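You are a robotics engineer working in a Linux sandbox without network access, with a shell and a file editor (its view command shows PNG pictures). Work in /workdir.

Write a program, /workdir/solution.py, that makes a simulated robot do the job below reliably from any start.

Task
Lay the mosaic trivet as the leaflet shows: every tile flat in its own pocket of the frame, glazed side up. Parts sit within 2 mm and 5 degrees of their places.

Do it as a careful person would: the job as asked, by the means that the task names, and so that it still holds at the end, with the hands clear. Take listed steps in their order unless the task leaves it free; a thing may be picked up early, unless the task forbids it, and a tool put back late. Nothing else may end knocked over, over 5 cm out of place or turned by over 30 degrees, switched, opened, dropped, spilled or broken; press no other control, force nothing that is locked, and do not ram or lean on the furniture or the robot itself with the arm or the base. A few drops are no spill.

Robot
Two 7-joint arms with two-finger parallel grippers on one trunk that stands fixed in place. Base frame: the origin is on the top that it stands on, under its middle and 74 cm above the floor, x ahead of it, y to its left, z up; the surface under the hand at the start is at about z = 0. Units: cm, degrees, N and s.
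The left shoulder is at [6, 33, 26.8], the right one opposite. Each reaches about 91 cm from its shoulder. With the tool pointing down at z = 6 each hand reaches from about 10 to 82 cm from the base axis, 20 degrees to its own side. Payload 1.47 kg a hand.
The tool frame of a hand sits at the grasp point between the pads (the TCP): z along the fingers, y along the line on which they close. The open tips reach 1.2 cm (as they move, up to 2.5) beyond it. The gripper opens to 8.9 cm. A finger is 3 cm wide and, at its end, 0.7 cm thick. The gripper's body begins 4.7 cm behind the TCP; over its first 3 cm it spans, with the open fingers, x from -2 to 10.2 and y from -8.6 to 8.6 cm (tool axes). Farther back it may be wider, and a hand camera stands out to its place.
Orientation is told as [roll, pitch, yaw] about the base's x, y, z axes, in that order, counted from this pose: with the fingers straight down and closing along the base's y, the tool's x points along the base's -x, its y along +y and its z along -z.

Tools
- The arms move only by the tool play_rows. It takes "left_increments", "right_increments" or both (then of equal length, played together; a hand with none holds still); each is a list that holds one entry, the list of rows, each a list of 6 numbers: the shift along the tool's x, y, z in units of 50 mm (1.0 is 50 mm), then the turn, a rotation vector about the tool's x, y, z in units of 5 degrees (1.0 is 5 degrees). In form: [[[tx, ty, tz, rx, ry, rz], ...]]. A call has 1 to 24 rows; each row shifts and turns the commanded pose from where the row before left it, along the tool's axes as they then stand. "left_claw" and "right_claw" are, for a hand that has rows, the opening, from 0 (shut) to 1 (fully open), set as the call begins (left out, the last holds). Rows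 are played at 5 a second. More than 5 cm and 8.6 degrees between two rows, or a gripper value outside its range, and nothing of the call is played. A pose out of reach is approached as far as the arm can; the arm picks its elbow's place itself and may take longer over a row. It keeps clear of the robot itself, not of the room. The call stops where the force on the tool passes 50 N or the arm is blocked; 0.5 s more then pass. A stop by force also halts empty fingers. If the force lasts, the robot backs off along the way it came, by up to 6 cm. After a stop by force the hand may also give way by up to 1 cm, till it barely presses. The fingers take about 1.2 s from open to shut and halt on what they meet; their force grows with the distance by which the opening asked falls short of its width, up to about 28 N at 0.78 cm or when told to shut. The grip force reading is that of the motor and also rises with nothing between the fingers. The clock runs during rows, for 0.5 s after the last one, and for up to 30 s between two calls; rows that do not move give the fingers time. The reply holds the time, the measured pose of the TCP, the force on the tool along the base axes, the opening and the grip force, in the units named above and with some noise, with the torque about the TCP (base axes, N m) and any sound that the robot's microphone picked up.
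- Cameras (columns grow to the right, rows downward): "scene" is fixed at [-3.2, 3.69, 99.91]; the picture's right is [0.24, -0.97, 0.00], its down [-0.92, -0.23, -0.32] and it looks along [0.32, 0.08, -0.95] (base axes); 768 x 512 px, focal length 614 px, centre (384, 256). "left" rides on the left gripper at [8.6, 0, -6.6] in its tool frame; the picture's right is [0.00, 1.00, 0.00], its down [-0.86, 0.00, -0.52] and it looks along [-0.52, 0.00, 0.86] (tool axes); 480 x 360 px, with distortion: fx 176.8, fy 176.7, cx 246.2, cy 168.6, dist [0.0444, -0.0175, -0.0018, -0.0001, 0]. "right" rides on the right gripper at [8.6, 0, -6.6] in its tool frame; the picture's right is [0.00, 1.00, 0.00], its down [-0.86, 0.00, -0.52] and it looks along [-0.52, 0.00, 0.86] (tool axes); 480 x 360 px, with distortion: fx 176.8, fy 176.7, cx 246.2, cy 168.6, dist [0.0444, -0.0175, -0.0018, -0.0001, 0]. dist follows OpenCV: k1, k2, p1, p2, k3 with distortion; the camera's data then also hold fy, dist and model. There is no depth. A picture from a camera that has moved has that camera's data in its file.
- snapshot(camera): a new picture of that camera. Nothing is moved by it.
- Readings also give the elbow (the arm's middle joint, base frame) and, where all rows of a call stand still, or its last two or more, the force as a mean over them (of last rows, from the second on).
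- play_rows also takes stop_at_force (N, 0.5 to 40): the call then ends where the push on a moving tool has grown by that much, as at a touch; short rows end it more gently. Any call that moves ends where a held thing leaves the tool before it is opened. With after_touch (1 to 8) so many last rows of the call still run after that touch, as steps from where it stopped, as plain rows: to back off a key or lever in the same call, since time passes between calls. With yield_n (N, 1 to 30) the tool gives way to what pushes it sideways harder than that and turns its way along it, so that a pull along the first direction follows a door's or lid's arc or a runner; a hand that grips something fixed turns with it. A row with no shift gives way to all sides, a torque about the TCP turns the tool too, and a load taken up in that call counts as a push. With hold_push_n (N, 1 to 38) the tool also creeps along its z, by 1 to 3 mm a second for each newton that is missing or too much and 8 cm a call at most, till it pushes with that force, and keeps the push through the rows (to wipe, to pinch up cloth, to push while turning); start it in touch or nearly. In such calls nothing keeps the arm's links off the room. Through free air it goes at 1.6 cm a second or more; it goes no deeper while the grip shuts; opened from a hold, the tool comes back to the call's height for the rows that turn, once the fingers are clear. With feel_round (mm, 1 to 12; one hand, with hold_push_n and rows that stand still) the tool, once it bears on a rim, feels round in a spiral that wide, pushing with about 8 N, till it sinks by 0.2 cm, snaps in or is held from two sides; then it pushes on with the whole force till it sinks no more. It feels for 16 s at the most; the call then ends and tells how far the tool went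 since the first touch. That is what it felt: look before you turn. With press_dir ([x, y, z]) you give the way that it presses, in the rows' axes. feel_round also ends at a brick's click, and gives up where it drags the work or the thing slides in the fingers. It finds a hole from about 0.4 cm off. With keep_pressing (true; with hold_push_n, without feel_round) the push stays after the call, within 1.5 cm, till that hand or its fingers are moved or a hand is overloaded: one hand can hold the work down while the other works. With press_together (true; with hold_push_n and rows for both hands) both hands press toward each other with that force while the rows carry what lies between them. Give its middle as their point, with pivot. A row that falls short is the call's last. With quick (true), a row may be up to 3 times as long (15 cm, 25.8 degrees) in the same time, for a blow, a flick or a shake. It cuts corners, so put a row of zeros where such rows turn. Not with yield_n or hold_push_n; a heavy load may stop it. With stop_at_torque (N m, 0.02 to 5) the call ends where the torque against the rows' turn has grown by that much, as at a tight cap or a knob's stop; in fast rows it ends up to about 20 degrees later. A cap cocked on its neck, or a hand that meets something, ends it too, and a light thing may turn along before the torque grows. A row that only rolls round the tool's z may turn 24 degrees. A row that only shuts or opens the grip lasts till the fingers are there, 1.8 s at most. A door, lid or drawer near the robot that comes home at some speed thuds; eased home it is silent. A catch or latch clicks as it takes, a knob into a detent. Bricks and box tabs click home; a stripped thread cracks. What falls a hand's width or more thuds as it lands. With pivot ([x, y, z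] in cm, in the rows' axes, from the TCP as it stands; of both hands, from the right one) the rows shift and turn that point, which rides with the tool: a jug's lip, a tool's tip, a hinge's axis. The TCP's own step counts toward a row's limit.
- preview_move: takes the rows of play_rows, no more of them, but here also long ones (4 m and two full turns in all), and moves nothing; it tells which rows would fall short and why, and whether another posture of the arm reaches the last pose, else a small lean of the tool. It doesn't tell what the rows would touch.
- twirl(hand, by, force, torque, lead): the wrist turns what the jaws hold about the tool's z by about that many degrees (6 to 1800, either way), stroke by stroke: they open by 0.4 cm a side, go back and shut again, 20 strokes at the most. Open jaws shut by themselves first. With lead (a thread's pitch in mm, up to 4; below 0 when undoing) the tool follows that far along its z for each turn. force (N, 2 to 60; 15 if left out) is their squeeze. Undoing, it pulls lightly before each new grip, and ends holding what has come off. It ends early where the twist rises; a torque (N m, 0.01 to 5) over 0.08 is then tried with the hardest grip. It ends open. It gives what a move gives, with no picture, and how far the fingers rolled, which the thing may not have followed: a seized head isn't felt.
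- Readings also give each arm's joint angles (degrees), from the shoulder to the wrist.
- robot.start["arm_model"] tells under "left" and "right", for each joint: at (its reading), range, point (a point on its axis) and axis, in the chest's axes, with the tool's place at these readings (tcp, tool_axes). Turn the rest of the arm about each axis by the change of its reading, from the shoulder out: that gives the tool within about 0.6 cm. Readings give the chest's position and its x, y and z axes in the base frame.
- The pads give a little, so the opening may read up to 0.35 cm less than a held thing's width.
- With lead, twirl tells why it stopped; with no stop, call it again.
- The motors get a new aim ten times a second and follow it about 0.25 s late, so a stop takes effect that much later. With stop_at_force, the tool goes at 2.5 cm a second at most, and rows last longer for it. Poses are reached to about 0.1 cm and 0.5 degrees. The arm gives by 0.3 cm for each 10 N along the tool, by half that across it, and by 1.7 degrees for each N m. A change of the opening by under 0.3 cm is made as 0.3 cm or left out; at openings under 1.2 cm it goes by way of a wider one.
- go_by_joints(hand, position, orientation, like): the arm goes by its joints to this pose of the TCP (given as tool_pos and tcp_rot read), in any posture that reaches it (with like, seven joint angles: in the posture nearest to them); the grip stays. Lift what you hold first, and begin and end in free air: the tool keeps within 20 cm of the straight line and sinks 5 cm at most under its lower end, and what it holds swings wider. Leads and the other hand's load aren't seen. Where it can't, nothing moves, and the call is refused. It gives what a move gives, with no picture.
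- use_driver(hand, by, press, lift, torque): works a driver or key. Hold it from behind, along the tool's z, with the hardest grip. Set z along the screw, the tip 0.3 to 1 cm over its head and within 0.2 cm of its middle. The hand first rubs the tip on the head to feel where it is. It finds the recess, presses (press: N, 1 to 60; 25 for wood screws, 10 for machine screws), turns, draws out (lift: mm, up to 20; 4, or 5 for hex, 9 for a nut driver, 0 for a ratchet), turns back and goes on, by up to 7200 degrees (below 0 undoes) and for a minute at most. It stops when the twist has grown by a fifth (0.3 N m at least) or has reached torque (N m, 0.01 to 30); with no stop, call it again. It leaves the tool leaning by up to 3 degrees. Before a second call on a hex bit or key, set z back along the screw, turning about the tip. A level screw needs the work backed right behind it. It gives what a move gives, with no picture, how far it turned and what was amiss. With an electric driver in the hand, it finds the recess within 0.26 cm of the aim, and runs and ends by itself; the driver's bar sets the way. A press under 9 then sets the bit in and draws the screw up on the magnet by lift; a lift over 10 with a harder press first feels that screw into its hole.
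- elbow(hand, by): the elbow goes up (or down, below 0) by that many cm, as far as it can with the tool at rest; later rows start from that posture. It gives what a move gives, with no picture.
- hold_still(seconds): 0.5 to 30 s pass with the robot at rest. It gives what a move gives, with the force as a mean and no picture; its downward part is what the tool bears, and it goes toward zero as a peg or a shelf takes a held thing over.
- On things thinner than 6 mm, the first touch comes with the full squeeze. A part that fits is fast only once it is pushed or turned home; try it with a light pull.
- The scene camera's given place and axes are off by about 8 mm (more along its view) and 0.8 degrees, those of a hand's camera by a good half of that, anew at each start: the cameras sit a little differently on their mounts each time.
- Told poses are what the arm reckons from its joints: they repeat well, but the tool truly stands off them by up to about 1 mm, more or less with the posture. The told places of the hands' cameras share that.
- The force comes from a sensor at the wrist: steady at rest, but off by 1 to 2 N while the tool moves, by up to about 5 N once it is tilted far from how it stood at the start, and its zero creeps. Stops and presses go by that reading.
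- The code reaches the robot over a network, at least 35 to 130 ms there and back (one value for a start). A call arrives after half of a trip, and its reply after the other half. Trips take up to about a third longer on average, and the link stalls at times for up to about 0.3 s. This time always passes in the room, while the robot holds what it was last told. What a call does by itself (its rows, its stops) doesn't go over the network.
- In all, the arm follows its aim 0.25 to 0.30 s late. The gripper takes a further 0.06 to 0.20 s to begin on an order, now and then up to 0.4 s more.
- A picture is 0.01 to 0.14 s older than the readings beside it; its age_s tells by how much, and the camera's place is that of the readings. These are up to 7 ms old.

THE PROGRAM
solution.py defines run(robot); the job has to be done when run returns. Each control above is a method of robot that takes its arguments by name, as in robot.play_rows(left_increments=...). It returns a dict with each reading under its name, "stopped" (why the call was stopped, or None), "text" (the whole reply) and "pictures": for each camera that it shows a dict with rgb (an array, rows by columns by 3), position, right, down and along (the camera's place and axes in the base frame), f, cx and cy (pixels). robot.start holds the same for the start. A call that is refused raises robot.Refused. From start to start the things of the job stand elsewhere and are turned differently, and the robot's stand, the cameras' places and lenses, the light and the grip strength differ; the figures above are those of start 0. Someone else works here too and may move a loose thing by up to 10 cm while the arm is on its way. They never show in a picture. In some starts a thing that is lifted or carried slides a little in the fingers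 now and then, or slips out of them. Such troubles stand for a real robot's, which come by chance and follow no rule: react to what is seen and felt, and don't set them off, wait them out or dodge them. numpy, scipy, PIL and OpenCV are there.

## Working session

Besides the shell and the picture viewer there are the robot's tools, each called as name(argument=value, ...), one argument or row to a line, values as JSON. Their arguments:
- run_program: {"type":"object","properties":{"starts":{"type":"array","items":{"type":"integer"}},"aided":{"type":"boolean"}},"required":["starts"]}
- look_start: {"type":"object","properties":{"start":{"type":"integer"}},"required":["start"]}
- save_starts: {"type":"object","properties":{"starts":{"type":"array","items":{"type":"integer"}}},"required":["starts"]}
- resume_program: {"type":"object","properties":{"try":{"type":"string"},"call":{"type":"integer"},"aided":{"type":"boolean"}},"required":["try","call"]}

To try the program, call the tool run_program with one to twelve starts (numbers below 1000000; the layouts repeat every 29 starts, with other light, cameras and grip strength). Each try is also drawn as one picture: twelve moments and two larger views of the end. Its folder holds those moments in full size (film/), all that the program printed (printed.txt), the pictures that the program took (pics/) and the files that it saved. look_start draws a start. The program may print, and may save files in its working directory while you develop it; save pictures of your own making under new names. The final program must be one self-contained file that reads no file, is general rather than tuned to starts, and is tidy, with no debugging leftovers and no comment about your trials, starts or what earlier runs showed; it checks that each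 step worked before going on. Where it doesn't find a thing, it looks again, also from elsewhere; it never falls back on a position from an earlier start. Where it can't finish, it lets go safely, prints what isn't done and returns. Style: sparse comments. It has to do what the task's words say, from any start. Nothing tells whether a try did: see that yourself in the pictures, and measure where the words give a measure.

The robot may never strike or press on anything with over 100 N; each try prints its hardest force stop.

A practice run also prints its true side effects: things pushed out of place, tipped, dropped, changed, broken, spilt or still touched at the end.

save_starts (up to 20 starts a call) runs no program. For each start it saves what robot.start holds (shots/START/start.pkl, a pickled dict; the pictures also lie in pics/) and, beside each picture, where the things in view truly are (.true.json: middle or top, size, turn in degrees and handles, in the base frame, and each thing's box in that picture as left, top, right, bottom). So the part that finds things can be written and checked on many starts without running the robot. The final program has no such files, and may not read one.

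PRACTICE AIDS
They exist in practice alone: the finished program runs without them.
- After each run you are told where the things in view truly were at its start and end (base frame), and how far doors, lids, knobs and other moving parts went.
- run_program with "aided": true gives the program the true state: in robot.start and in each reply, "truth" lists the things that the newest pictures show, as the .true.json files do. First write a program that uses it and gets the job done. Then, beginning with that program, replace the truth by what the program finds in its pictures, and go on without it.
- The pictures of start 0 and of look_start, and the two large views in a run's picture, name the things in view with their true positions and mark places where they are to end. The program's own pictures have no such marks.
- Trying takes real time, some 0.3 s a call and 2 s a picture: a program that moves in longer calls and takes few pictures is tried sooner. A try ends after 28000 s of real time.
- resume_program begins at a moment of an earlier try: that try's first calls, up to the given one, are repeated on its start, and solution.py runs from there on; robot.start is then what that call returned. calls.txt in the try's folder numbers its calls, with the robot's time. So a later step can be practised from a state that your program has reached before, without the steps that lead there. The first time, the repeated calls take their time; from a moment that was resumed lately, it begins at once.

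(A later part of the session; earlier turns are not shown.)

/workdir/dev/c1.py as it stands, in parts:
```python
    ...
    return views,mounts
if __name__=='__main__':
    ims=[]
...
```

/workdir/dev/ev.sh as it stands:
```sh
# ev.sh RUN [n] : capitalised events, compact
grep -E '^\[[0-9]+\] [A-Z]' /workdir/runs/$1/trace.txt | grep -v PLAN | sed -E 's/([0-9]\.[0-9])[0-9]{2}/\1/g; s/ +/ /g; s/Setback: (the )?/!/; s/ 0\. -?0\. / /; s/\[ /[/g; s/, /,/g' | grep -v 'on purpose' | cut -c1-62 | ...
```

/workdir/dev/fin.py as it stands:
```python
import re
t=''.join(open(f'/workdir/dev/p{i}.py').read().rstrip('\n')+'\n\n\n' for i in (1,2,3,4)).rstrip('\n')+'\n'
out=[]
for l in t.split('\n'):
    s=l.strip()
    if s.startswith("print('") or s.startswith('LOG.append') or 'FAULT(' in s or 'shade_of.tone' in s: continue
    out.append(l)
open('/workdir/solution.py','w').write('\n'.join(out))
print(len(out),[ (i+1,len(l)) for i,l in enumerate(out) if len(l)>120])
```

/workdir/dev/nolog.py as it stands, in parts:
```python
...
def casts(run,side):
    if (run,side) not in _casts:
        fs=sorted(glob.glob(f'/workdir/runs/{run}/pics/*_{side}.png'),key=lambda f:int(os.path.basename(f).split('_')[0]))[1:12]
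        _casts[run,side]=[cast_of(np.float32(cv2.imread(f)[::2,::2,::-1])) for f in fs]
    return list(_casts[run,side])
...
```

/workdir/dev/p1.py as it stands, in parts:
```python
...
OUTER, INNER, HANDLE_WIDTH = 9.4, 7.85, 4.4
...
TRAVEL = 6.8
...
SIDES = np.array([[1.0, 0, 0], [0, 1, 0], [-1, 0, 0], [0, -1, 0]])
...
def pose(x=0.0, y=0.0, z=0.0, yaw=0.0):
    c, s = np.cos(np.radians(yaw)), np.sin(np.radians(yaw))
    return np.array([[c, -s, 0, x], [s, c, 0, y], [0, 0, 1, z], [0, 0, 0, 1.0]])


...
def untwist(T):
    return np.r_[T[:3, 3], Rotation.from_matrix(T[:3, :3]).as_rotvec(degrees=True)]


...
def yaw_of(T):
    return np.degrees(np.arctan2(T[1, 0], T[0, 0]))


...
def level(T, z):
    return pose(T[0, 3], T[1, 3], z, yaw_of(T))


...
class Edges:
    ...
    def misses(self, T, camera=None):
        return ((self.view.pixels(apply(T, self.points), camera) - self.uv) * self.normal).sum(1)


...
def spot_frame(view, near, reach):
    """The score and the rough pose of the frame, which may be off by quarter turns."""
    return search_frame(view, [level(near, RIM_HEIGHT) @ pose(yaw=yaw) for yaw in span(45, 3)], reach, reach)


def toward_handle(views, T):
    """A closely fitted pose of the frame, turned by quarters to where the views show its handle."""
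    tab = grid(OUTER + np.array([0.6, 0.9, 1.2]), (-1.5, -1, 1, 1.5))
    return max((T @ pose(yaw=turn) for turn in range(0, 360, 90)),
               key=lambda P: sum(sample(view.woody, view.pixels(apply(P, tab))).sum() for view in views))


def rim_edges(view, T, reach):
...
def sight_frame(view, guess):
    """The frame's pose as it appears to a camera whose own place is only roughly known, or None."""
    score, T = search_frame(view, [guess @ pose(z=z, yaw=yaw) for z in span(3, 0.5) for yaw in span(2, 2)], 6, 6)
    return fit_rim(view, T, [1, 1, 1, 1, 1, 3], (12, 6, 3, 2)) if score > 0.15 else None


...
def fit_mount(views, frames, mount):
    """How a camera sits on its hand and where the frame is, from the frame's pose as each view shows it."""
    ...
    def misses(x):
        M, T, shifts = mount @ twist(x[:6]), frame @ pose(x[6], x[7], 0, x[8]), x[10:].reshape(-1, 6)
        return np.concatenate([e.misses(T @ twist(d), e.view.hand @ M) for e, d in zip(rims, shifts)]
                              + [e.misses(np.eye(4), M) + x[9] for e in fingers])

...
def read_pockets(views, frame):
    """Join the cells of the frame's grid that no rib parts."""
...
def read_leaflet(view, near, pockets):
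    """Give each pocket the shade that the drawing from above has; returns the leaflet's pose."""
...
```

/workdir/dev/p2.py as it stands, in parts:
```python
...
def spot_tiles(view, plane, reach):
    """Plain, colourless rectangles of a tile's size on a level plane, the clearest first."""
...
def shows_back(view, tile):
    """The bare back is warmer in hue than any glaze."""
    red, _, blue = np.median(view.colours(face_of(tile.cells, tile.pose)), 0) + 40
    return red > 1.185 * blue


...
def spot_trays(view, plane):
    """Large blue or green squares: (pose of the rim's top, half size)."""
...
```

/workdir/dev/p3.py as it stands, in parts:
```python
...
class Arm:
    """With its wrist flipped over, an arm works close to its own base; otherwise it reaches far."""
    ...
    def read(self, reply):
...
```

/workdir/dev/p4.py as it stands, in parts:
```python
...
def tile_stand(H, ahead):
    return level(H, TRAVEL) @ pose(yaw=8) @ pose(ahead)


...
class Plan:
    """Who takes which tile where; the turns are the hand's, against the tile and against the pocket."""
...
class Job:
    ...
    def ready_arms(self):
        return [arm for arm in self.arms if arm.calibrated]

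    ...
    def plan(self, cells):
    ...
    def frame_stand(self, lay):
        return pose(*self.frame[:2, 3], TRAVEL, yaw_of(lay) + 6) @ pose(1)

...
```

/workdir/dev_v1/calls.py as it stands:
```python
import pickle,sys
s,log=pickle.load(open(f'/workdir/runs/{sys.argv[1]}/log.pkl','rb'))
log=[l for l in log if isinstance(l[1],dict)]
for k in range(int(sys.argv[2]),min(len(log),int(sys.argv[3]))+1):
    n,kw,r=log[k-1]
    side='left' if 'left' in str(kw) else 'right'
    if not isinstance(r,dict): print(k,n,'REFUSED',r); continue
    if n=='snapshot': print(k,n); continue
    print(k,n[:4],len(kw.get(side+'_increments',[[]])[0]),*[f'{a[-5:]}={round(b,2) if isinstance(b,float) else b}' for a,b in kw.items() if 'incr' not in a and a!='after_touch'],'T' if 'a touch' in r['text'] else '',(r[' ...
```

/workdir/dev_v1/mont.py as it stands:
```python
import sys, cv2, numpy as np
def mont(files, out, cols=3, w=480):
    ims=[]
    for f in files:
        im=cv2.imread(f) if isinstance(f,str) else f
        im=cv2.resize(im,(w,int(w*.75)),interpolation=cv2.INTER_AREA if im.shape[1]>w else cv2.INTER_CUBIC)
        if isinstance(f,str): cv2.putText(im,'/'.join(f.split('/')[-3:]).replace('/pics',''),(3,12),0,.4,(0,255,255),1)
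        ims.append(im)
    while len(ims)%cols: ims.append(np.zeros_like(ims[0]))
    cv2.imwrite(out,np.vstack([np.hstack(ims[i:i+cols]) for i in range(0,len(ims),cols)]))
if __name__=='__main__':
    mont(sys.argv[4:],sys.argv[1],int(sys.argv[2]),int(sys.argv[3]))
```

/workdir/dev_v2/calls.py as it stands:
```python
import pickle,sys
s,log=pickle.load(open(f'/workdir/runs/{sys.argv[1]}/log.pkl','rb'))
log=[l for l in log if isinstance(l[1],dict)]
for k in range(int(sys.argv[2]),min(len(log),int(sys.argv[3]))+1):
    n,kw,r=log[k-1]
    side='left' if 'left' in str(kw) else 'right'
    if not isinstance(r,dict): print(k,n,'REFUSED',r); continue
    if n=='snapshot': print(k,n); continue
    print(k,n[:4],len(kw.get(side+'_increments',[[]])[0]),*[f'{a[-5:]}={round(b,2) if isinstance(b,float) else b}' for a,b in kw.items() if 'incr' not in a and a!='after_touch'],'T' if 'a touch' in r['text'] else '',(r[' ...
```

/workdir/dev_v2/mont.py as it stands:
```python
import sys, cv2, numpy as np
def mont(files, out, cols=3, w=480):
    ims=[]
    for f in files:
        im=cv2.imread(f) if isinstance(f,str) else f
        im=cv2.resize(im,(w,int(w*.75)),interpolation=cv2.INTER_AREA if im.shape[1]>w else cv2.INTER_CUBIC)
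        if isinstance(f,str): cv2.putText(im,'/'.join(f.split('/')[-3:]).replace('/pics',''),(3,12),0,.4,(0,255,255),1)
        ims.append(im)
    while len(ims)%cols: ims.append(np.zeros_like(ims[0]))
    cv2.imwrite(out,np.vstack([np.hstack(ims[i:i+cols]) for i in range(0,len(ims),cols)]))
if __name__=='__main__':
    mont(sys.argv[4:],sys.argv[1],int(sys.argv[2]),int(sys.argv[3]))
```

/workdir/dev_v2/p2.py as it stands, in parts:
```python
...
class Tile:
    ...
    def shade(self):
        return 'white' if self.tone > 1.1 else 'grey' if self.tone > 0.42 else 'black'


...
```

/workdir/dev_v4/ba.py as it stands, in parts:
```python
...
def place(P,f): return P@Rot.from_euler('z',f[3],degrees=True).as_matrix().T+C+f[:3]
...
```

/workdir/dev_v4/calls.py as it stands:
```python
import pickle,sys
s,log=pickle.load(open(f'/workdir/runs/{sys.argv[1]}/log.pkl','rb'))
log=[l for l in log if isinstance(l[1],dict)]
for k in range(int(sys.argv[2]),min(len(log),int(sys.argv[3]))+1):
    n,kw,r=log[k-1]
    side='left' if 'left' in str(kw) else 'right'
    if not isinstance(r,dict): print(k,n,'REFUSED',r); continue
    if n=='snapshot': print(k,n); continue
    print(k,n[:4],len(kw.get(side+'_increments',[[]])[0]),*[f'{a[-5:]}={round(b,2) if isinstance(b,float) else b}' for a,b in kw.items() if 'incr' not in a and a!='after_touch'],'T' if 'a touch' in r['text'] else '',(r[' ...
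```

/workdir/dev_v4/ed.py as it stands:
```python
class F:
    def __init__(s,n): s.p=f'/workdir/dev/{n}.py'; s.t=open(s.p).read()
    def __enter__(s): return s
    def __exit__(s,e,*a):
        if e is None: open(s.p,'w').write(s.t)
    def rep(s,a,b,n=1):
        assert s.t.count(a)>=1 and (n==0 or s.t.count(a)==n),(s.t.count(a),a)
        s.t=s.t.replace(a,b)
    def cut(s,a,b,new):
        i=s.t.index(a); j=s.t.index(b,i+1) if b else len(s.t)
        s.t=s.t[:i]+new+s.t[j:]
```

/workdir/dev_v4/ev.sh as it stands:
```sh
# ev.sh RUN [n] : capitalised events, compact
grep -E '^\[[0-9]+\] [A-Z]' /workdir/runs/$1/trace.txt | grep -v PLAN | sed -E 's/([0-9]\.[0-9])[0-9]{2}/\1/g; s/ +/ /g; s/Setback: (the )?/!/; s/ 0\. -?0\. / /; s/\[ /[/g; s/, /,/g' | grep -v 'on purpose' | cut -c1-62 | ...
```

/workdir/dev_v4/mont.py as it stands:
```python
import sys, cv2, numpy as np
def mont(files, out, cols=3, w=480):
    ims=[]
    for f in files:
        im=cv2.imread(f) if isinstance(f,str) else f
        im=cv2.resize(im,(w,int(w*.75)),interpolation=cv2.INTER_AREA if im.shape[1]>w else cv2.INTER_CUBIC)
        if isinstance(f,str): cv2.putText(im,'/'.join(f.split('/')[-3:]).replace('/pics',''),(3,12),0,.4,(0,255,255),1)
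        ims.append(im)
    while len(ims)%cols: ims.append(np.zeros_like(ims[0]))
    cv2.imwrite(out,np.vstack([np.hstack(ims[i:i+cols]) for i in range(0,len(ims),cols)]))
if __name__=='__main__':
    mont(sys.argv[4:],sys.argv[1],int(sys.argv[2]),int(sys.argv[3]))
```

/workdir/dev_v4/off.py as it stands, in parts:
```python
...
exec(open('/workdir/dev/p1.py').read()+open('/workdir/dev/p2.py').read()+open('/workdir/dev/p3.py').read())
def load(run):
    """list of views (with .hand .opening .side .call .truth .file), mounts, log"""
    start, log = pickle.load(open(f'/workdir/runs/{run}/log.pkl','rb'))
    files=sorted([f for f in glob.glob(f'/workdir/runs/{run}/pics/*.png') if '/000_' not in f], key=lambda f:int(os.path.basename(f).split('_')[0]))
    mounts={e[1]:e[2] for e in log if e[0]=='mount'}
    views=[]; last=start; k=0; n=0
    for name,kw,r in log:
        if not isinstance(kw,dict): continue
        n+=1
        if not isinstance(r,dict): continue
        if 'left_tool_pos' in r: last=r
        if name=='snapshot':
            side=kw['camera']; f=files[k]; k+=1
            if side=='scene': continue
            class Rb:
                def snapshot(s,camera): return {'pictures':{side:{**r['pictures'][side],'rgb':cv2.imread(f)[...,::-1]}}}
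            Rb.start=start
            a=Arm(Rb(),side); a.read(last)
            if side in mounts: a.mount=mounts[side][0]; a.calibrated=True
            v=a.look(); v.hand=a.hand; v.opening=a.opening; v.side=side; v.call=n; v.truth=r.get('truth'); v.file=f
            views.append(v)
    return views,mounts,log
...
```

```bash
cd /workdir && python dev/fin.py; for s in 119 120 1082 1028 23 1001 1098; do echo "== $s"; bash dev/ev.sh 039_start$s; done; head -12 runs/039_start1058/trace.txt | cut -c1-200; P=runs/039_start1058/pics; python dev/mont.py v/a.png 3 480 $(ls $P/*left.png | sed -n '2,7p')
```

```text
1410 []
== 119
[166] !frame has moved;[188] STRAY (1,1) 3 [33.8 -2.0 1.4] 10 0.87;[188] RELOCATE [33.9 -2.0 0.5] 90 0 2.4 False;[208] STRAY (1,1) 3 [33.9 -2.0 1.4] 1 0.89;[233] SLIDE [29.2 -17.0 1.4 ] [2.6 2.25 0. ];[245] !fingers get no hold of the tiles that are due;[269] !frame has moved;[291] STRAY (1,1) 3 [33.9 -2.0 1.4] 0 0.95;[309] !frame has moved;[333] STRAY (1,1) 4 [33.9 -1.8 1.5] 1 1.0;[351] !frame has moved;[374] STRAY (1,1) 3 [33.9 -2.1 1.4] 2 1.04;[391] !frame has moved;[423] !frame has moved;[447] STRAY (1,1) 4 [33.9 -2.0 1.4] 3 0.97;[476] SLIDE [34.9 -16.8 1.4 ] [1.41 0.5 0. ];[503] !frame has moved;[532] STRAY (1,1) 3 [36.7 -13.13 1.2] 2 0.98;[552] !frame has moved;[577] STRAY (1,1) 3 [36.5 -13.4 1.25 ] 1 0.91;[721] SLIDE [44.6 -15.4 1.4 ] [-2. 0. 0.];[843] The mosaic is laid.;
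== 120
[178] SLIDE [40.8 -7.6 1.4 ] [-3.9 0.14 0. ];[212] SLIDE [24.96 57.4 1.4 ] [2.1 -2.7 0. ];[217] !nothing was felt where a surface was seen;[230] STRAY (1,1) 3 [22.6 55.2 1.5] 5 0.95;[477] The mosaic is laid.;
== 1082
[108] !tile is not clear to see;[126] STRAY (1,1) 4 [29.9 33.3 1.2] 1 0.64;[228] SLIDE [41.1 -11.9 1.4 ] [-4.8 1.3 0. ];[369] SLIDE [40.5 32.4 1.4 ] [-4.3 1.24 0. ];[473] RELOCATE [24.2 33.4 0.55 ] 0 0 5.0 False;[517] The mosaic is laid.;
== 1028
[203] SLIDE [28.3 51.6 1.4 ] [-1.3 -1.4 0. ];[289] !tile slipped out of the fingers;[307] STRAY (2,1) 4 [37.3 33.2 1.3] 1 0.84;[442] RELOCATE [24.2 33.3 0.55 ] 0 0 5.0 False;[484] SLIDE [35.5 50.0 1.4 ] [-0.6 -0.7 0. ];[513] The mosaic is laid.;
== 23
[185] SLIDE [40.9 38.89 1.4 ] [-3.4 0.6 0. ];[222] RELOCATE [22.5 37.28 0.55] 90 0 2.4 False;[457] RELOCATE [22.1 -23.5 0.55 ] 6 0 5.0 False;[502] The mosaic is laid.;
== 1001
[22] !views of the frame disagree;[211] SLIDE [32.5 -21.9 1.4 ] [0.9 1.1 0. ];[248] SLIDE [38.8 -22.29 1.4 ] [0.14 1.9 0. ];[261] !fingers get no hold of the tiles that are due;[275] SLIDE [38.9 -20.5 1.4 ] [-0.2 0.9 0. ];[402] !tile slipped out of the fingers;[417] STRAY (2,1) 4 [28.06 39.9 1.4] 1 0.94;[501] RELOCATE [24.22 33.3 0.55 ] 0 0 5.0 False;[538] SLIDE [21.3 -19.6 1.4 ] [1.2 0.7 0. ];[554] !tile is not clear to see;[570] STRAY (2,2) 3 [22.7 -18.8 1.3] 2 0.72;[582] !tile is not clear to see;[595] STRAY (2,2) 3 [22.7 -18.8 1.38 ] 3 0.65;[601] RELOCATE [23.1 -18.0 0.55 ] 55 0 5.0 False;[631] !tile slipped out of the fingers;[643] STRAY (2,2) 3 [26.0 6.0 3.3] 14 0.77;[643] RELOCATE [26.0 6.1 2.54 ] 70 0 5.0 False;[668] STRAY (2,2) 4 [25.0 -2.4 1.3] 1 0.72;[685] !tile slipped out of the fingers;[699] STRAY (2,2) 4 [25.1 2.7 2.2] 25 0.56;[699] RELOCATE [25.1 2.6 1.3] 87 0 5.0 False;[708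] !tile slipped out of the fingers;[741] The mosaic is laid.;
== 1098
[23] !views of the frame disagree;[59] DRAG 3.79999999999994 4.4;[365] SLIDE [21.6 55.8 1.4 ] [-0.8 -0.4 0. ];[442] !left arm fell short;[511] The mosaic is laid.;
[2] posture left True [43.1, 2.5, 4.9, 102.3, -0.2, 75.2, -131.9]
[6] found frame [29.209  3.094 -0.297  0.33  -0.856  0.703] 0.51
[22] calib 7 [True, True, True, True, True, True, True]
[22] fit [ 0.135  0.595 -0.687  0.53   1.241  1.438 -0.003  0.916 -0.567  0.   ] [0.555 0.842 0.808 0.142 0.217 0.211] 0.7175438596491228 []
[22] Setback: the views of the frame disagree
[25] found frame [29.118  4.572  2.431 -0.16  -0.721  0.474] 0.6
[38] calib 6 [True, True, True, True, True, True]
[38] fit [ 0.67   0.22  -1.293  0.125 -0.547  1.097 -0.534  0.546 -1.253  0.   ] [0.428 0.173 0.472 0.113 0.184 0.064] 0.8986866791744841 []
[38] Setback: the views of the frame disagree
[41] found frame [29.585  3.919 -0.162 -0.414 -1.127  0.284] 0.55
[54] calib 6 [True, True, True, True, True, True]
[54] fit [-0.36   0.001 -0.528 -0.48   1.167  1.194 -0.098 -0.627 -0.342  0.   ] [0.424 0.679 0.596 0.24  0.16  0.152] 0.6981132075471698 []
```

View /workdir/v/a.png

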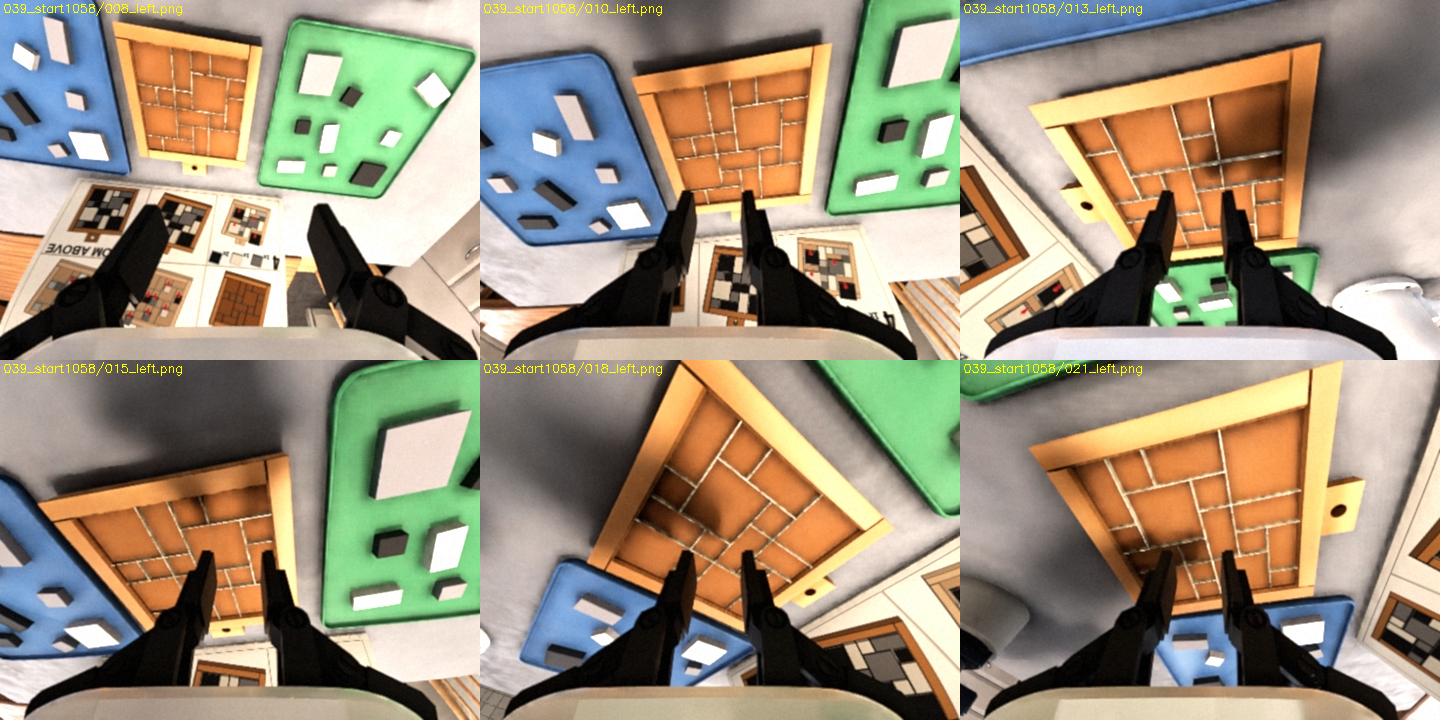

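```bash
cd /workdir/dev && python - <<'EOF'
t=open('off.py').read()
t=t.replace("views=[]; last=start; k=0; n=0","views=[]; last=start; k=0; n=0; casts={'left':[],'right':[]}")
t=t.replace("a=Arm(Rb(),side); a.read(last)","if n>upto: break\n            if only and n not in only and len(casts[side])>9: continue\n            a=Arm(Rb(),side); a.read(last); a.casts=casts[side]; m0=a.mount")
t=t.replace("def load(run):","def load(run,upto=9999,only=None,raw=False):").replace("if side in mounts: a.mount","if side in mounts and not raw: a.mount").replace("v.file=f","v.file=f; v.mount0=m0")
open('off.py','w').write(t)
EOF
cat > e1.py <<'EOF'
from off import *
views,m,log=load('039_start1058',25)
ims=[]
for v in views[:2]:
    r,g,b=cv2.split(v.rgb); q=(r-b)/(r+b+20)
    ims.append(cv2.applyColorMap(np.uint8(np.clip(q*510,0,255)),cv2.COLORMAP_JET))
import re
tr=open('/workdir/runs/039_start119/trace.txt').read()
ns=[int(x) for x in re.findall(r'\[(\d+)\] Setback: the frame has moved',tr)]
views,m,log=load('039_start119',only=ns)
for v in views:
    if v.call in ns:
        T=pose(34.5,20,2.15); e=rim_edges(v,T,3); hits=e.points[abs(e.misses(T))<1.5]
        print(v.call,v.side,untwist(v.hand),(hits @ SIDES.T > OUTER - 0.1).sum(0))
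        im=(v.rgb[...,::-1]*(0.6+0.4*v.seen[...,None])).clip(0,255).astype(np.uint8).copy()
        for p in e.uv: cv2.circle(im,tuple(int(x*16) for x in p),20,(0,0,255),-1,cv2.LINE_AA,4)
        if v.call in (166,423,503): ims.append(im)
for run,n in (('039_start1082',108),('039_start1001',554),('039_start1001',582)):
    v=[v for v in load(run,n,[n])[0] if v.call==n][0]; ims.append(v.rgb[...,::-1].clip(0,255).astype(np.uint8))
mont(ims,'/workdir/v/a.png',4,400)
EOF
python e1.py; grep -B1 "not clear to see" ../runs/039_*/trace.txt | grep look | cut -c1-150; cat ../runs/03[19]_*/trace.txt ../runs/022_*/trace.txt | grep "  look" | sed 's/.*\] \([0-9.]* [a-z]*\).*/\1/' | sort -g | head -12 | tr '\n' ';'; python calls.py 039_start1098 439 443 | cut -c1-250
```

```text
166 right [35.65  20.1    6.9    0.405 -0.08   5.7  ] [ 1 35  1 17]
269 right [35.51  20.13   6.84   0.005 -0.1    5.7  ] [ 0 34  3 31]
309 right [35.56  20.21   6.92   0.115 -0.295  5.8  ] [ 1 35  2 37]
351 right [35.59  20.11   6.81   0.005 -0.1    5.9  ] [ 0 35  2 37]
391 right [35.6  20.16  6.8   0.    0.    5.5 ] [ 0 35  1 13]
423 right [35.55 20.19  6.84  0.    0.    5.6 ] [ 0 34  2 22]
503 right [35.45  20.12   6.67  -0.289 -0.216  5.999] [ 0 34  4  9]
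552 right [35.54  20.22   6.87  -0.095 -0.105  5.8  ] [ 1 34  3 37]
../runs/039_start1001/trace.txt-[554]   look [ 22.767 -18.737 145.852] 0.48 black 0.19 0.13 1.4
../runs/039_start1001/trace.txt-[582]   look [  22.759  -18.778 -124.38 ] 0.52 black 0.2 0.13 1.6
../runs/039_start1082/trace.txt-[108]   look [30.079 33.302  4.096] 0.52 black 0.15 0.09 5.0
0.48 black;0.52 black;0.52 black;0.65 black;0.75 black;0.79 black;0.79 black;0.79 black;0.79 black;0.81 black;0.83 black;0.85 black;439 play 5 _claw=0.15   [23.68, 15.62, 5.86] [0.0, -0.3, -0.3] [0.0, 0.1, -0.5] 1.33 0.0
440 play 23 force=1.5 T  [23.65, 15.66, 5.02] [0.0, -0.3, -0.3] [-0.2, 0.4, 3.2] 1.33 0.0
441 play 3   [23.68, 15.58, 6.78] [0.0, 0.2, -0.3] [0.0, 0.1, -0.6] 1.33 0.2
442 play 16 _claw=0.15   [23.51, 30.62, 6.85] [0.0, -0.2, -78.5] [0.1, 0.0, -0.5] 1.33 0.0
443 play 3   [23.47, 30.58, 8.81] [-0.1, 0.2, -78.5] [0.0, 0.0, -0.4] 1.33 0.0
```

View /workdir/v/a.png

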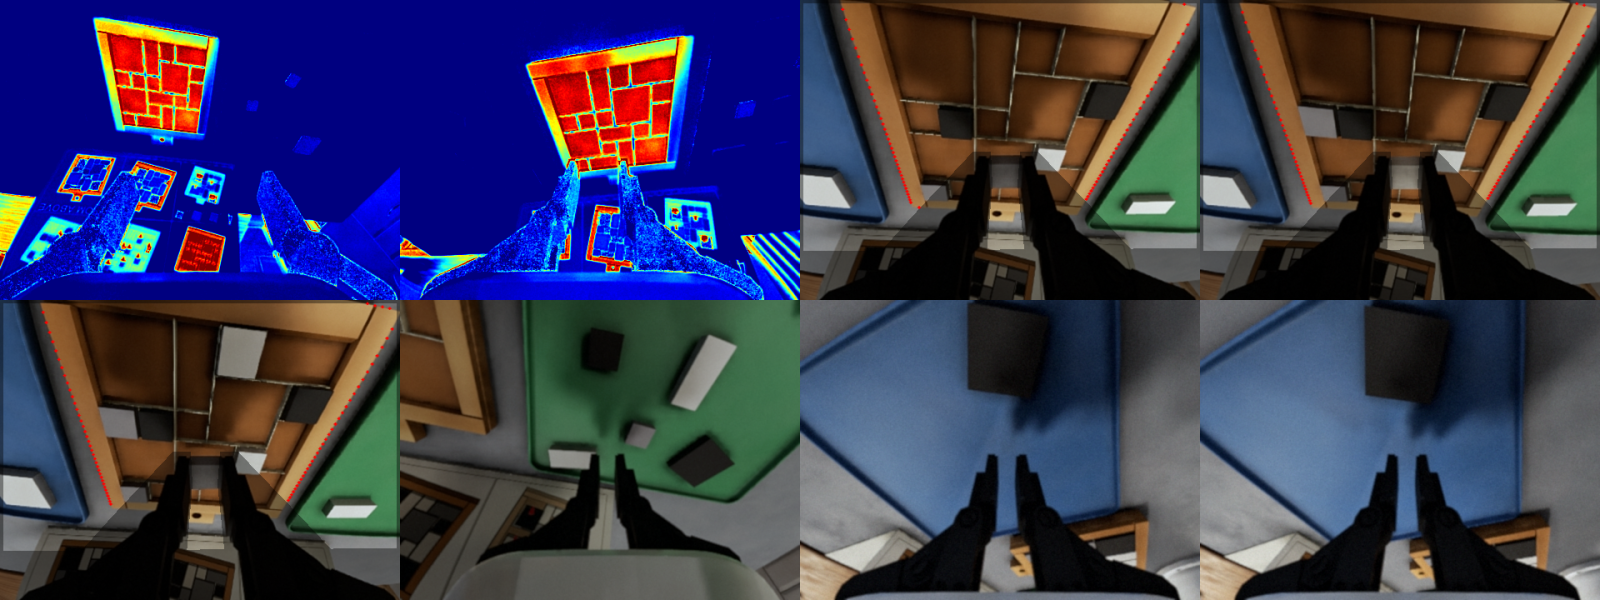

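```bash
cd /workdir/dev && grep -n "tile_stand\|frame_stand\|ahead" p4.py && python - <<'EOF'
from ed import F
with F('p1') as f:
    f.rep("(red + blue + 20) * 4 - 0.35, 0, 1)","(red + blue + 20) * 8 - 0.4, 0, 1)")
with F('p3') as f:
    f.rep('''    def look(self):''','''    def eye_over(self, T):
        """The hand's pose at travelling height that has its camera above a place."""
        return level(T, TRAVEL) @ pose(*-self.mount[:2, 3])

    def look(self):''')
with F('p4') as f:
    f.rep('''def tile_stand(H, ahead):
    return level(H, TRAVEL) @ pose(yaw=8) @ pose(ahead)
''','''def tile_stand(arm, H, back):
    return arm.eye_over(H @ pose(-back, 0, 0, 8))
''')
    f.rep("    ahead: float\n","    look_back: float\n")
    f.rep("for arm, flipped, ahead in product(self.ready_arms(), (True, False), (9.5 - length / 2, 4)):","for arm, flipped, back in product(self.ready_arms(), (True, False), (length / 2 - 0.7, 4.6)):")
    f.rep("1.5 * (ahead == 4)","1.5 * (back > 4)")
    f.rep('''self.frame_stand(lay),
                                                      tile_stand(take, ahead)):
                        best = (cost, Plan(arm, flipped, tile, pocket, take_turn, lay_turn, ahead))''','''self.frame_stand(arm, lay),
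                                                      tile_stand(arm, take, back)):
                        best = (cost, Plan(arm, flipped, tile, pocket, take_turn, lay_turn, back))''')
    f.rep('''    def frame_stand(self, lay):
        return pose(*self.frame[:2, 3], TRAVEL, yaw_of(lay) + 6) @ pose(1)
''','''    def frame_stand(self, arm, lay):
        return arm.eye_over(pose(*self.frame[:3, 3], yaw_of(lay) + 6) @ pose(1.1 - OUTER))
''')
    f.rep("tile_stand(tile.pose @ turn, plan.ahead)","tile_stand(arm, tile.pose @ turn, plan.look_back)")
    f.rep("self.frame_stand(self.frame @","self.frame_stand(arm, self.frame @")
EOF
cat > reg.py <<'EOF'
from off import *
import off
off.print=lambda *a:None
def rebuilt(vs,edit,mount=None,casts=None):
    out=[]; casts=[] if casts is None else casts
    for v in vs:
        class A: pass
        a=A(); a.side=v.side; a.hand=v.hand; a.mount=v.mount0 if mount is None else mount; a.opening=v.opening; a.calibrated=mount is not None; a.casts=casts
        class R:
            def snapshot(s,camera): return {'pictures':{v.side:{**v.lens,'rgb':edit(np.float32(v.lens['rgb']))}}}
        a.robot=R(); out.append(Arm.look(a))
    return out
rng=np.random.default_rng(0)
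def editor(gain,rb,blur,noise):
    def f(im):
        if blur: im=cv2.GaussianBlur(im,(0,0),blur)
        return (im*gain*np.array([rb**.5,1,rb**-.5])+rng.normal(size=im.shape)*noise).clip(0,255).round()
    return f
if __name__=='__main__':
  for run in sys.argv[1:]:
    views,mounts,log=load(run,75,raw=True)
    L=[v for v in views if v.side=='left']; first=L[0]
    starts=[i for i,v in enumerate(L) if abs(v.hand[2,3]-15)<.4]; i=starts[-1] if mounts else starts[0]; first=L[i-1]
    cal=[L[i]]
    for v in L[i+1:]:
        if abs(v.hand[2,3]-8)>.4: break
        cal.append(v)
    leaf=[v for v in L if abs(v.hand[2,3]-17)<.4][:1]; sur=[v for v in L if abs(v.hand[2,3]-20)<.4][:1]
    base=np.percentile(first.lens['rgb'][...,1],75); print(run,base)
    for name,ed in (('as is',(1,1,0,0)),('bright',(235/base,1.0,0,1)),('bright cold',(235/base,.85,0,1)),('bright warm',(235/base,1.18,0,1)),('dim',(85/base,1,0,2)),('dim blur',(90/base,.85,.8,2))):
        e=editor(*ed); casts=[]; line=f'   {name}:'
        try:
            v,=rebuilt([first],e,None,casts); s,T=spot_frame(v,pose(36,14),24); T=sight_frame(v,T); T=toward_handle([v],T)
            line+=' %.2f z%.1f y%d tr%d'%(s,T[2,3],yaw_of(T),len(spot_trays(v,level(T,1.2))))
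            vs=rebuilt(cal,e,None,casts); g=spot_frame(vs[0],T,14)[1]; fr=[sight_frame(v,g) for v in vs]
            vs=[v for v,F in zip(vs,fr) if F is not None]; fr=[F for F in fr if F is not None]; line+=' %d/%d'%(len(vs),len(cal))
            M,F=fit_mount(vs,fr,first.mount0); F=toward_handle(vs,F); line+=f' {M[:3,3].round(2)} {untwist(F)[[0,1,5]].round(2)}'
            P=read_pockets(vs,F); line+=f' P{len(P)}'
            for v in rebuilt(leaf,e,M,casts):
                read_leaflet(v,pose(F[0,3]+17.5,F[1,3]),P); line+=' '+''.join(p.shade[0] for p in P)
            for v in rebuilt(sur,e,M,casts):
                pl=v.hand@pose(3); line+=' tr%d '%len(spot_trays(v,level(pl,1.2)))+' '.join(sorted(t.shade[0]+str(sum(t.cells))+'!'*int(shows_back(v,t)) for t in spot_tiles(v,level(pl,1.4),16)))
        except (Setback,TypeError) as x: line+=f' FAIL {x}'
        print(line,flush=True)
EOF
(OMP_NUM_THREADS=1 timeout 570 python reg.py 039_start1058 039_start119 039_start120 039_start1082 > /tmp/a.txt 2>&1 &  OMP_NUM_THREADS=1 timeout 570 python reg.py 039_start1028 039_start23 022_start107 020_start18 > /tmp/b.txt 2>&1; wait); cat /tmp/a.txt /tmp/b.txt | sed 's/  */ /g'
```

```text
19:def facing(T, z, ahead=0.0, heading=0.0, step=30):
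21:    return [pose(*T[:2, 3], z, heading + turn) @ pose(ahead) for turn in sorted(range(-180, 180, step), key=abs)]
24:def tile_stand(H, ahead):
25:    return level(H, TRAVEL) @ pose(yaw=8) @ pose(ahead)
48:    ahead: float
287:                for arm, flipped, ahead in product(self.ready_arms(), (True, False), (9.5 - length / 2, 4)):
288:                    cost = (self.effort(arm, flipped) + 10 * tries + 1.2 * crowded + 1.5 * (ahead == 4) + 0.1 * width
290:                    if cost < best[0] and self.allows(arm, flipped, take, lay, self.frame_stand(lay),
291:                                                      tile_stand(take, ahead)):
292:                        best = (cost, Plan(arm, flipped, tile, pocket, take_turn, lay_turn, ahead))
295:    def frame_stand(self, lay):
304:        self.travel(tile_stand(tile.pose @ turn, plan.ahead), FEELER)
341:        arm.move(self.frame_stand(self.frame @ pocket.pose @ turn), step=2.5, rest=2)
456:        rings = [facing(tile.pose, 12, ahead, 10 + 25 * self.setbacks, 90) for ahead in (3, 8, -2)]
642:            print('PLAN', plan.arm.side, plan.flipped, plan.tile.cells, plan.tile.shade, plan.tile.pose[:2, 3], plan.pocket.pose[:2, 3], plan.take_turn, plan.lay_turn, plan.ahead)
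039_start1058 236.0
 as is: 0.74 z-0.3 y0 tr1 7/7 FAIL the views of the frame disagree
 bright: 0.74 z-0.3 y0 tr1 7/7 FAIL the views of the frame disagree
 bright cold: 0.74 z-0.3 y0 tr1 7/7 FAIL the views of the frame disagree
 bright warm: 0.67 z-0.2 y0 tr1 7/7 FAIL the views of the frame disagree
 dim: 0.75 z-0.4 y0 tr1 7/7 FAIL the views of the frame disagree
 dim blur: 0.76 z-0.4 y0 tr1 7/7 [-8.38 0.61 6.55] [29.52 5. 0.22] P18
039_start119 119.0
 as is: 0.75 z2.6 y0 tr2 7/7 [-8.52 0.36 6.18] [34.57 20.04 -0.1 ] P18 bwwggbgbgwwbwgwbgb tr1 b2 b2 b4 g2 g4 w2 w3 w3 w3
 bright: 0.68 z0.6 y89 tr0 7/7 FAIL the views of the frame disagree
 bright cold: 0.71 z2.2 y0 tr1 7/7 [-8.47 0.33 6.13] [34.58 20.06 0.13] P18 bwwggbgbgwwbwgwbgb tr1 b2 b2 b4 g2 g4 w2 w3 w3 w3
 bright warm: 0.63 z-1.0 y-90 tr0 7/7 FAIL the views of the frame disagree
 dim: 0.75 z2.7 y0 tr2 7/7 [-8.53 0.35 6.18] [34.57 20.05 -0.04] P18 bwwggbgbgwwbwgwbgb tr1 b2 b2 b4 g2 g4 w2 w3 w3 w3
 dim blur: 0.74 z2.6 y0 tr2 7/7 [-8.52 0.36 6.18] [34.57 20.04 -0.11] P18 bwwggbgbgwwbwgwbgb tr1 b2 b2 b4 g2 g4 w2 w3 w3 w3
039_start120 109.0
 as is: 0.88 z1.0 y0 tr2 7/7 [-9.11 0.37 7.63] [29.5 20.02 0.18] P18 bwwggbgbgwwbwgwbgb
 bright: 0.51 z-1.2 y90 tr0 7/7 FAIL the views of the frame disagree
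 bright cold: 0.62 z-1.2 y90 tr0 7/7 FAIL the views of the frame disagree
 bright warm: 0.41 z-2.6 y-89 tr0 7/7 FAIL the views of the frame disagree
 dim: 0.86 z1.0 y0 tr2 7/7 [-9.1 0.37 7.64] [29.5 20.01 0.16] P18 bwwggbgbgwwbwgwbgb
 dim blur: 0.88 z1.0 y0 tr2 7/7 [-9.11 0.37 7.64] [29.5 20.02 0.18] P18 bwwggbgbgwwbwgwbgb
039_start1082 91.25
 as is: 0.93 z1.5 y0 tr1 7/7 [-8.53 -0.17 7.22] [29.51 15.01 -0.06] P18 bwwggbgbgwwbwgwbgb
 bright: 0.59 z-0.8 y90 tr0 7/7 FAIL the views of the frame disagree
 bright cold: 0.69 z-0.8 y90 tr0 7/7 FAIL the views of the frame disagree
 bright warm: 0.51 z-0.8 y-179 tr1 7/7 FAIL the views of the frame disagree
 dim: 0.92 z1.5 y0 tr1 7/7 [-8.52 -0.17 7.23] [29.51 15.01 -0.08] P18 bwwggbgbgwwbwgwbgb
 dim blur: 0.91 z1.6 y0 tr2 7/7 [-8.52 -0.17 7.22] [29.51 15.01 -0.03] P18 bwwggbgbgwwbwgwbgb
039_start1028 145.0
 as is: 0.79 z2.5 y0 tr2 7/7 [-8.43 -0.04 6.18] [29.49 15.01 -0.12] P18 bwwggbgbgwwbwgwbgb
 bright: 0.61 z2.6 y0 tr2 6/7 FAIL the views of the frame disagree
 bright cold: 0.66 z2.6 y0 tr2 7/7 FAIL the views of the frame disagree
 bright warm: 0.33 z2.4 y0 tr1 5/7 FAIL the views of the frame disagree
 dim: 0.80 z2.5 y0 tr2 7/7 [-8.44 -0.04 6.18] [29.49 15.01 -0.12] P18 bwwggbgbgwwbwgwbgb
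 dim blur: 0.80 z2.5 y0 tr1 7/7 [-8.45 -0.03 6.18] [29.49 15.01 -0.13] P18 bwwggbgbgwwbwgwbgb
039_start23 144.0
 as is: 0.94 z1.9 y0 tr1 7/7 [-9.09 0.08 6.87] [29.51 10.01 -0.06] P18 bwwggbgbgwwbwgwbgb
 bright: 0.68 z-0.4 y0 tr1 7/7 FAIL the views of the frame disagree
 bright cold: 0.74 z-0.5 y0 tr1 7/7 FAIL the views of the frame disagree
 bright warm: 0.58 z-0.4 y0 tr1 7/7 FAIL the views of the frame disagree
 dim: 0.93 z1.9 y0 tr1 7/7 [-9.08 0.08 6.87] [29.51 10.01 -0.06] P18 bwwggbgbgwwbwgwbgb
 dim blur: 0.92 z1.9 y0 tr2 7/7 [-9.08 0.08 6.87] [29.51 10.01 -0.03] P18 bwwggbgbgwwbwgwbgb
022_start107 154.0
 as is: 0.90 z2.2 y0 tr2 6/6 [-8.6 0.1 6.62] [29.5 20.03 -0.26] P18 bwwggbgbgwwbwgwbgb tr1 b2 b2 b4 g2 g4 w2 w3 w3 w3
 bright: 0.65 z0.0 y89 tr0 6/6 FAIL the views of the frame disagree
 bright cold: 0.73 z1.3 y89 tr0 6/6 [-8.55 0.1 6.58] [29.51 20.04 -0.16] P18 bwwggbgbgwwbwgwbgb tr1 b2 b2 b4 w2 w2 w3 w3 w3 w4
 bright warm: 0.55 z0.0 y89 tr0 6/6 FAIL the views of the frame disagree
 dim: 0.90 z2.2 y0 tr2 6/6 [-8.6 0.1 6.62] [29.5 20.03 -0.25] P18 bwwggbgbgwwbwgwbgb tr1 b2 b2 b4 g2 g2 g3 g4 w3 w3
 dim blur: 0.90 z2.2 y0 tr2 6/6 [-8.58 0.11 6.62] [29.5 20.02 -0.25] P18 bwwggbgbgwwbwgwbgb tr1 b2 b2 b4 g2 g3 g4 w2 w3 w3
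020_start18 160.0
 as is: 0.92 z2.1 y0 tr1 6/6 [-8.29 0.35 6.63] [29.48 10.06 0.1 ] P18 FAIL the leaflet does not match the pockets
 bright: 0.72 z-0.1 y0 tr1 6/6 FAIL the views of the frame disagree
 bright cold: 0.82 z2.3 y0 tr1 6/6 FAIL the views of the frame disagree
 bright warm: 0.64 z-0.2 y0 tr1 6/6 FAIL the views of the frame disagree
 dim: 0.92 z2.1 y0 tr1 6/6 [-8.29 0.36 6.63] [29.48 10.06 0.12] P18 FAIL the leaflet does not match the pockets
 dim blur: 0.91 z2.1 y0 tr1 6/6 [-8.28 0.34 6.62] [29.47 10.07 0.16] P18 FAIL the leaflet does not match the pockets
```

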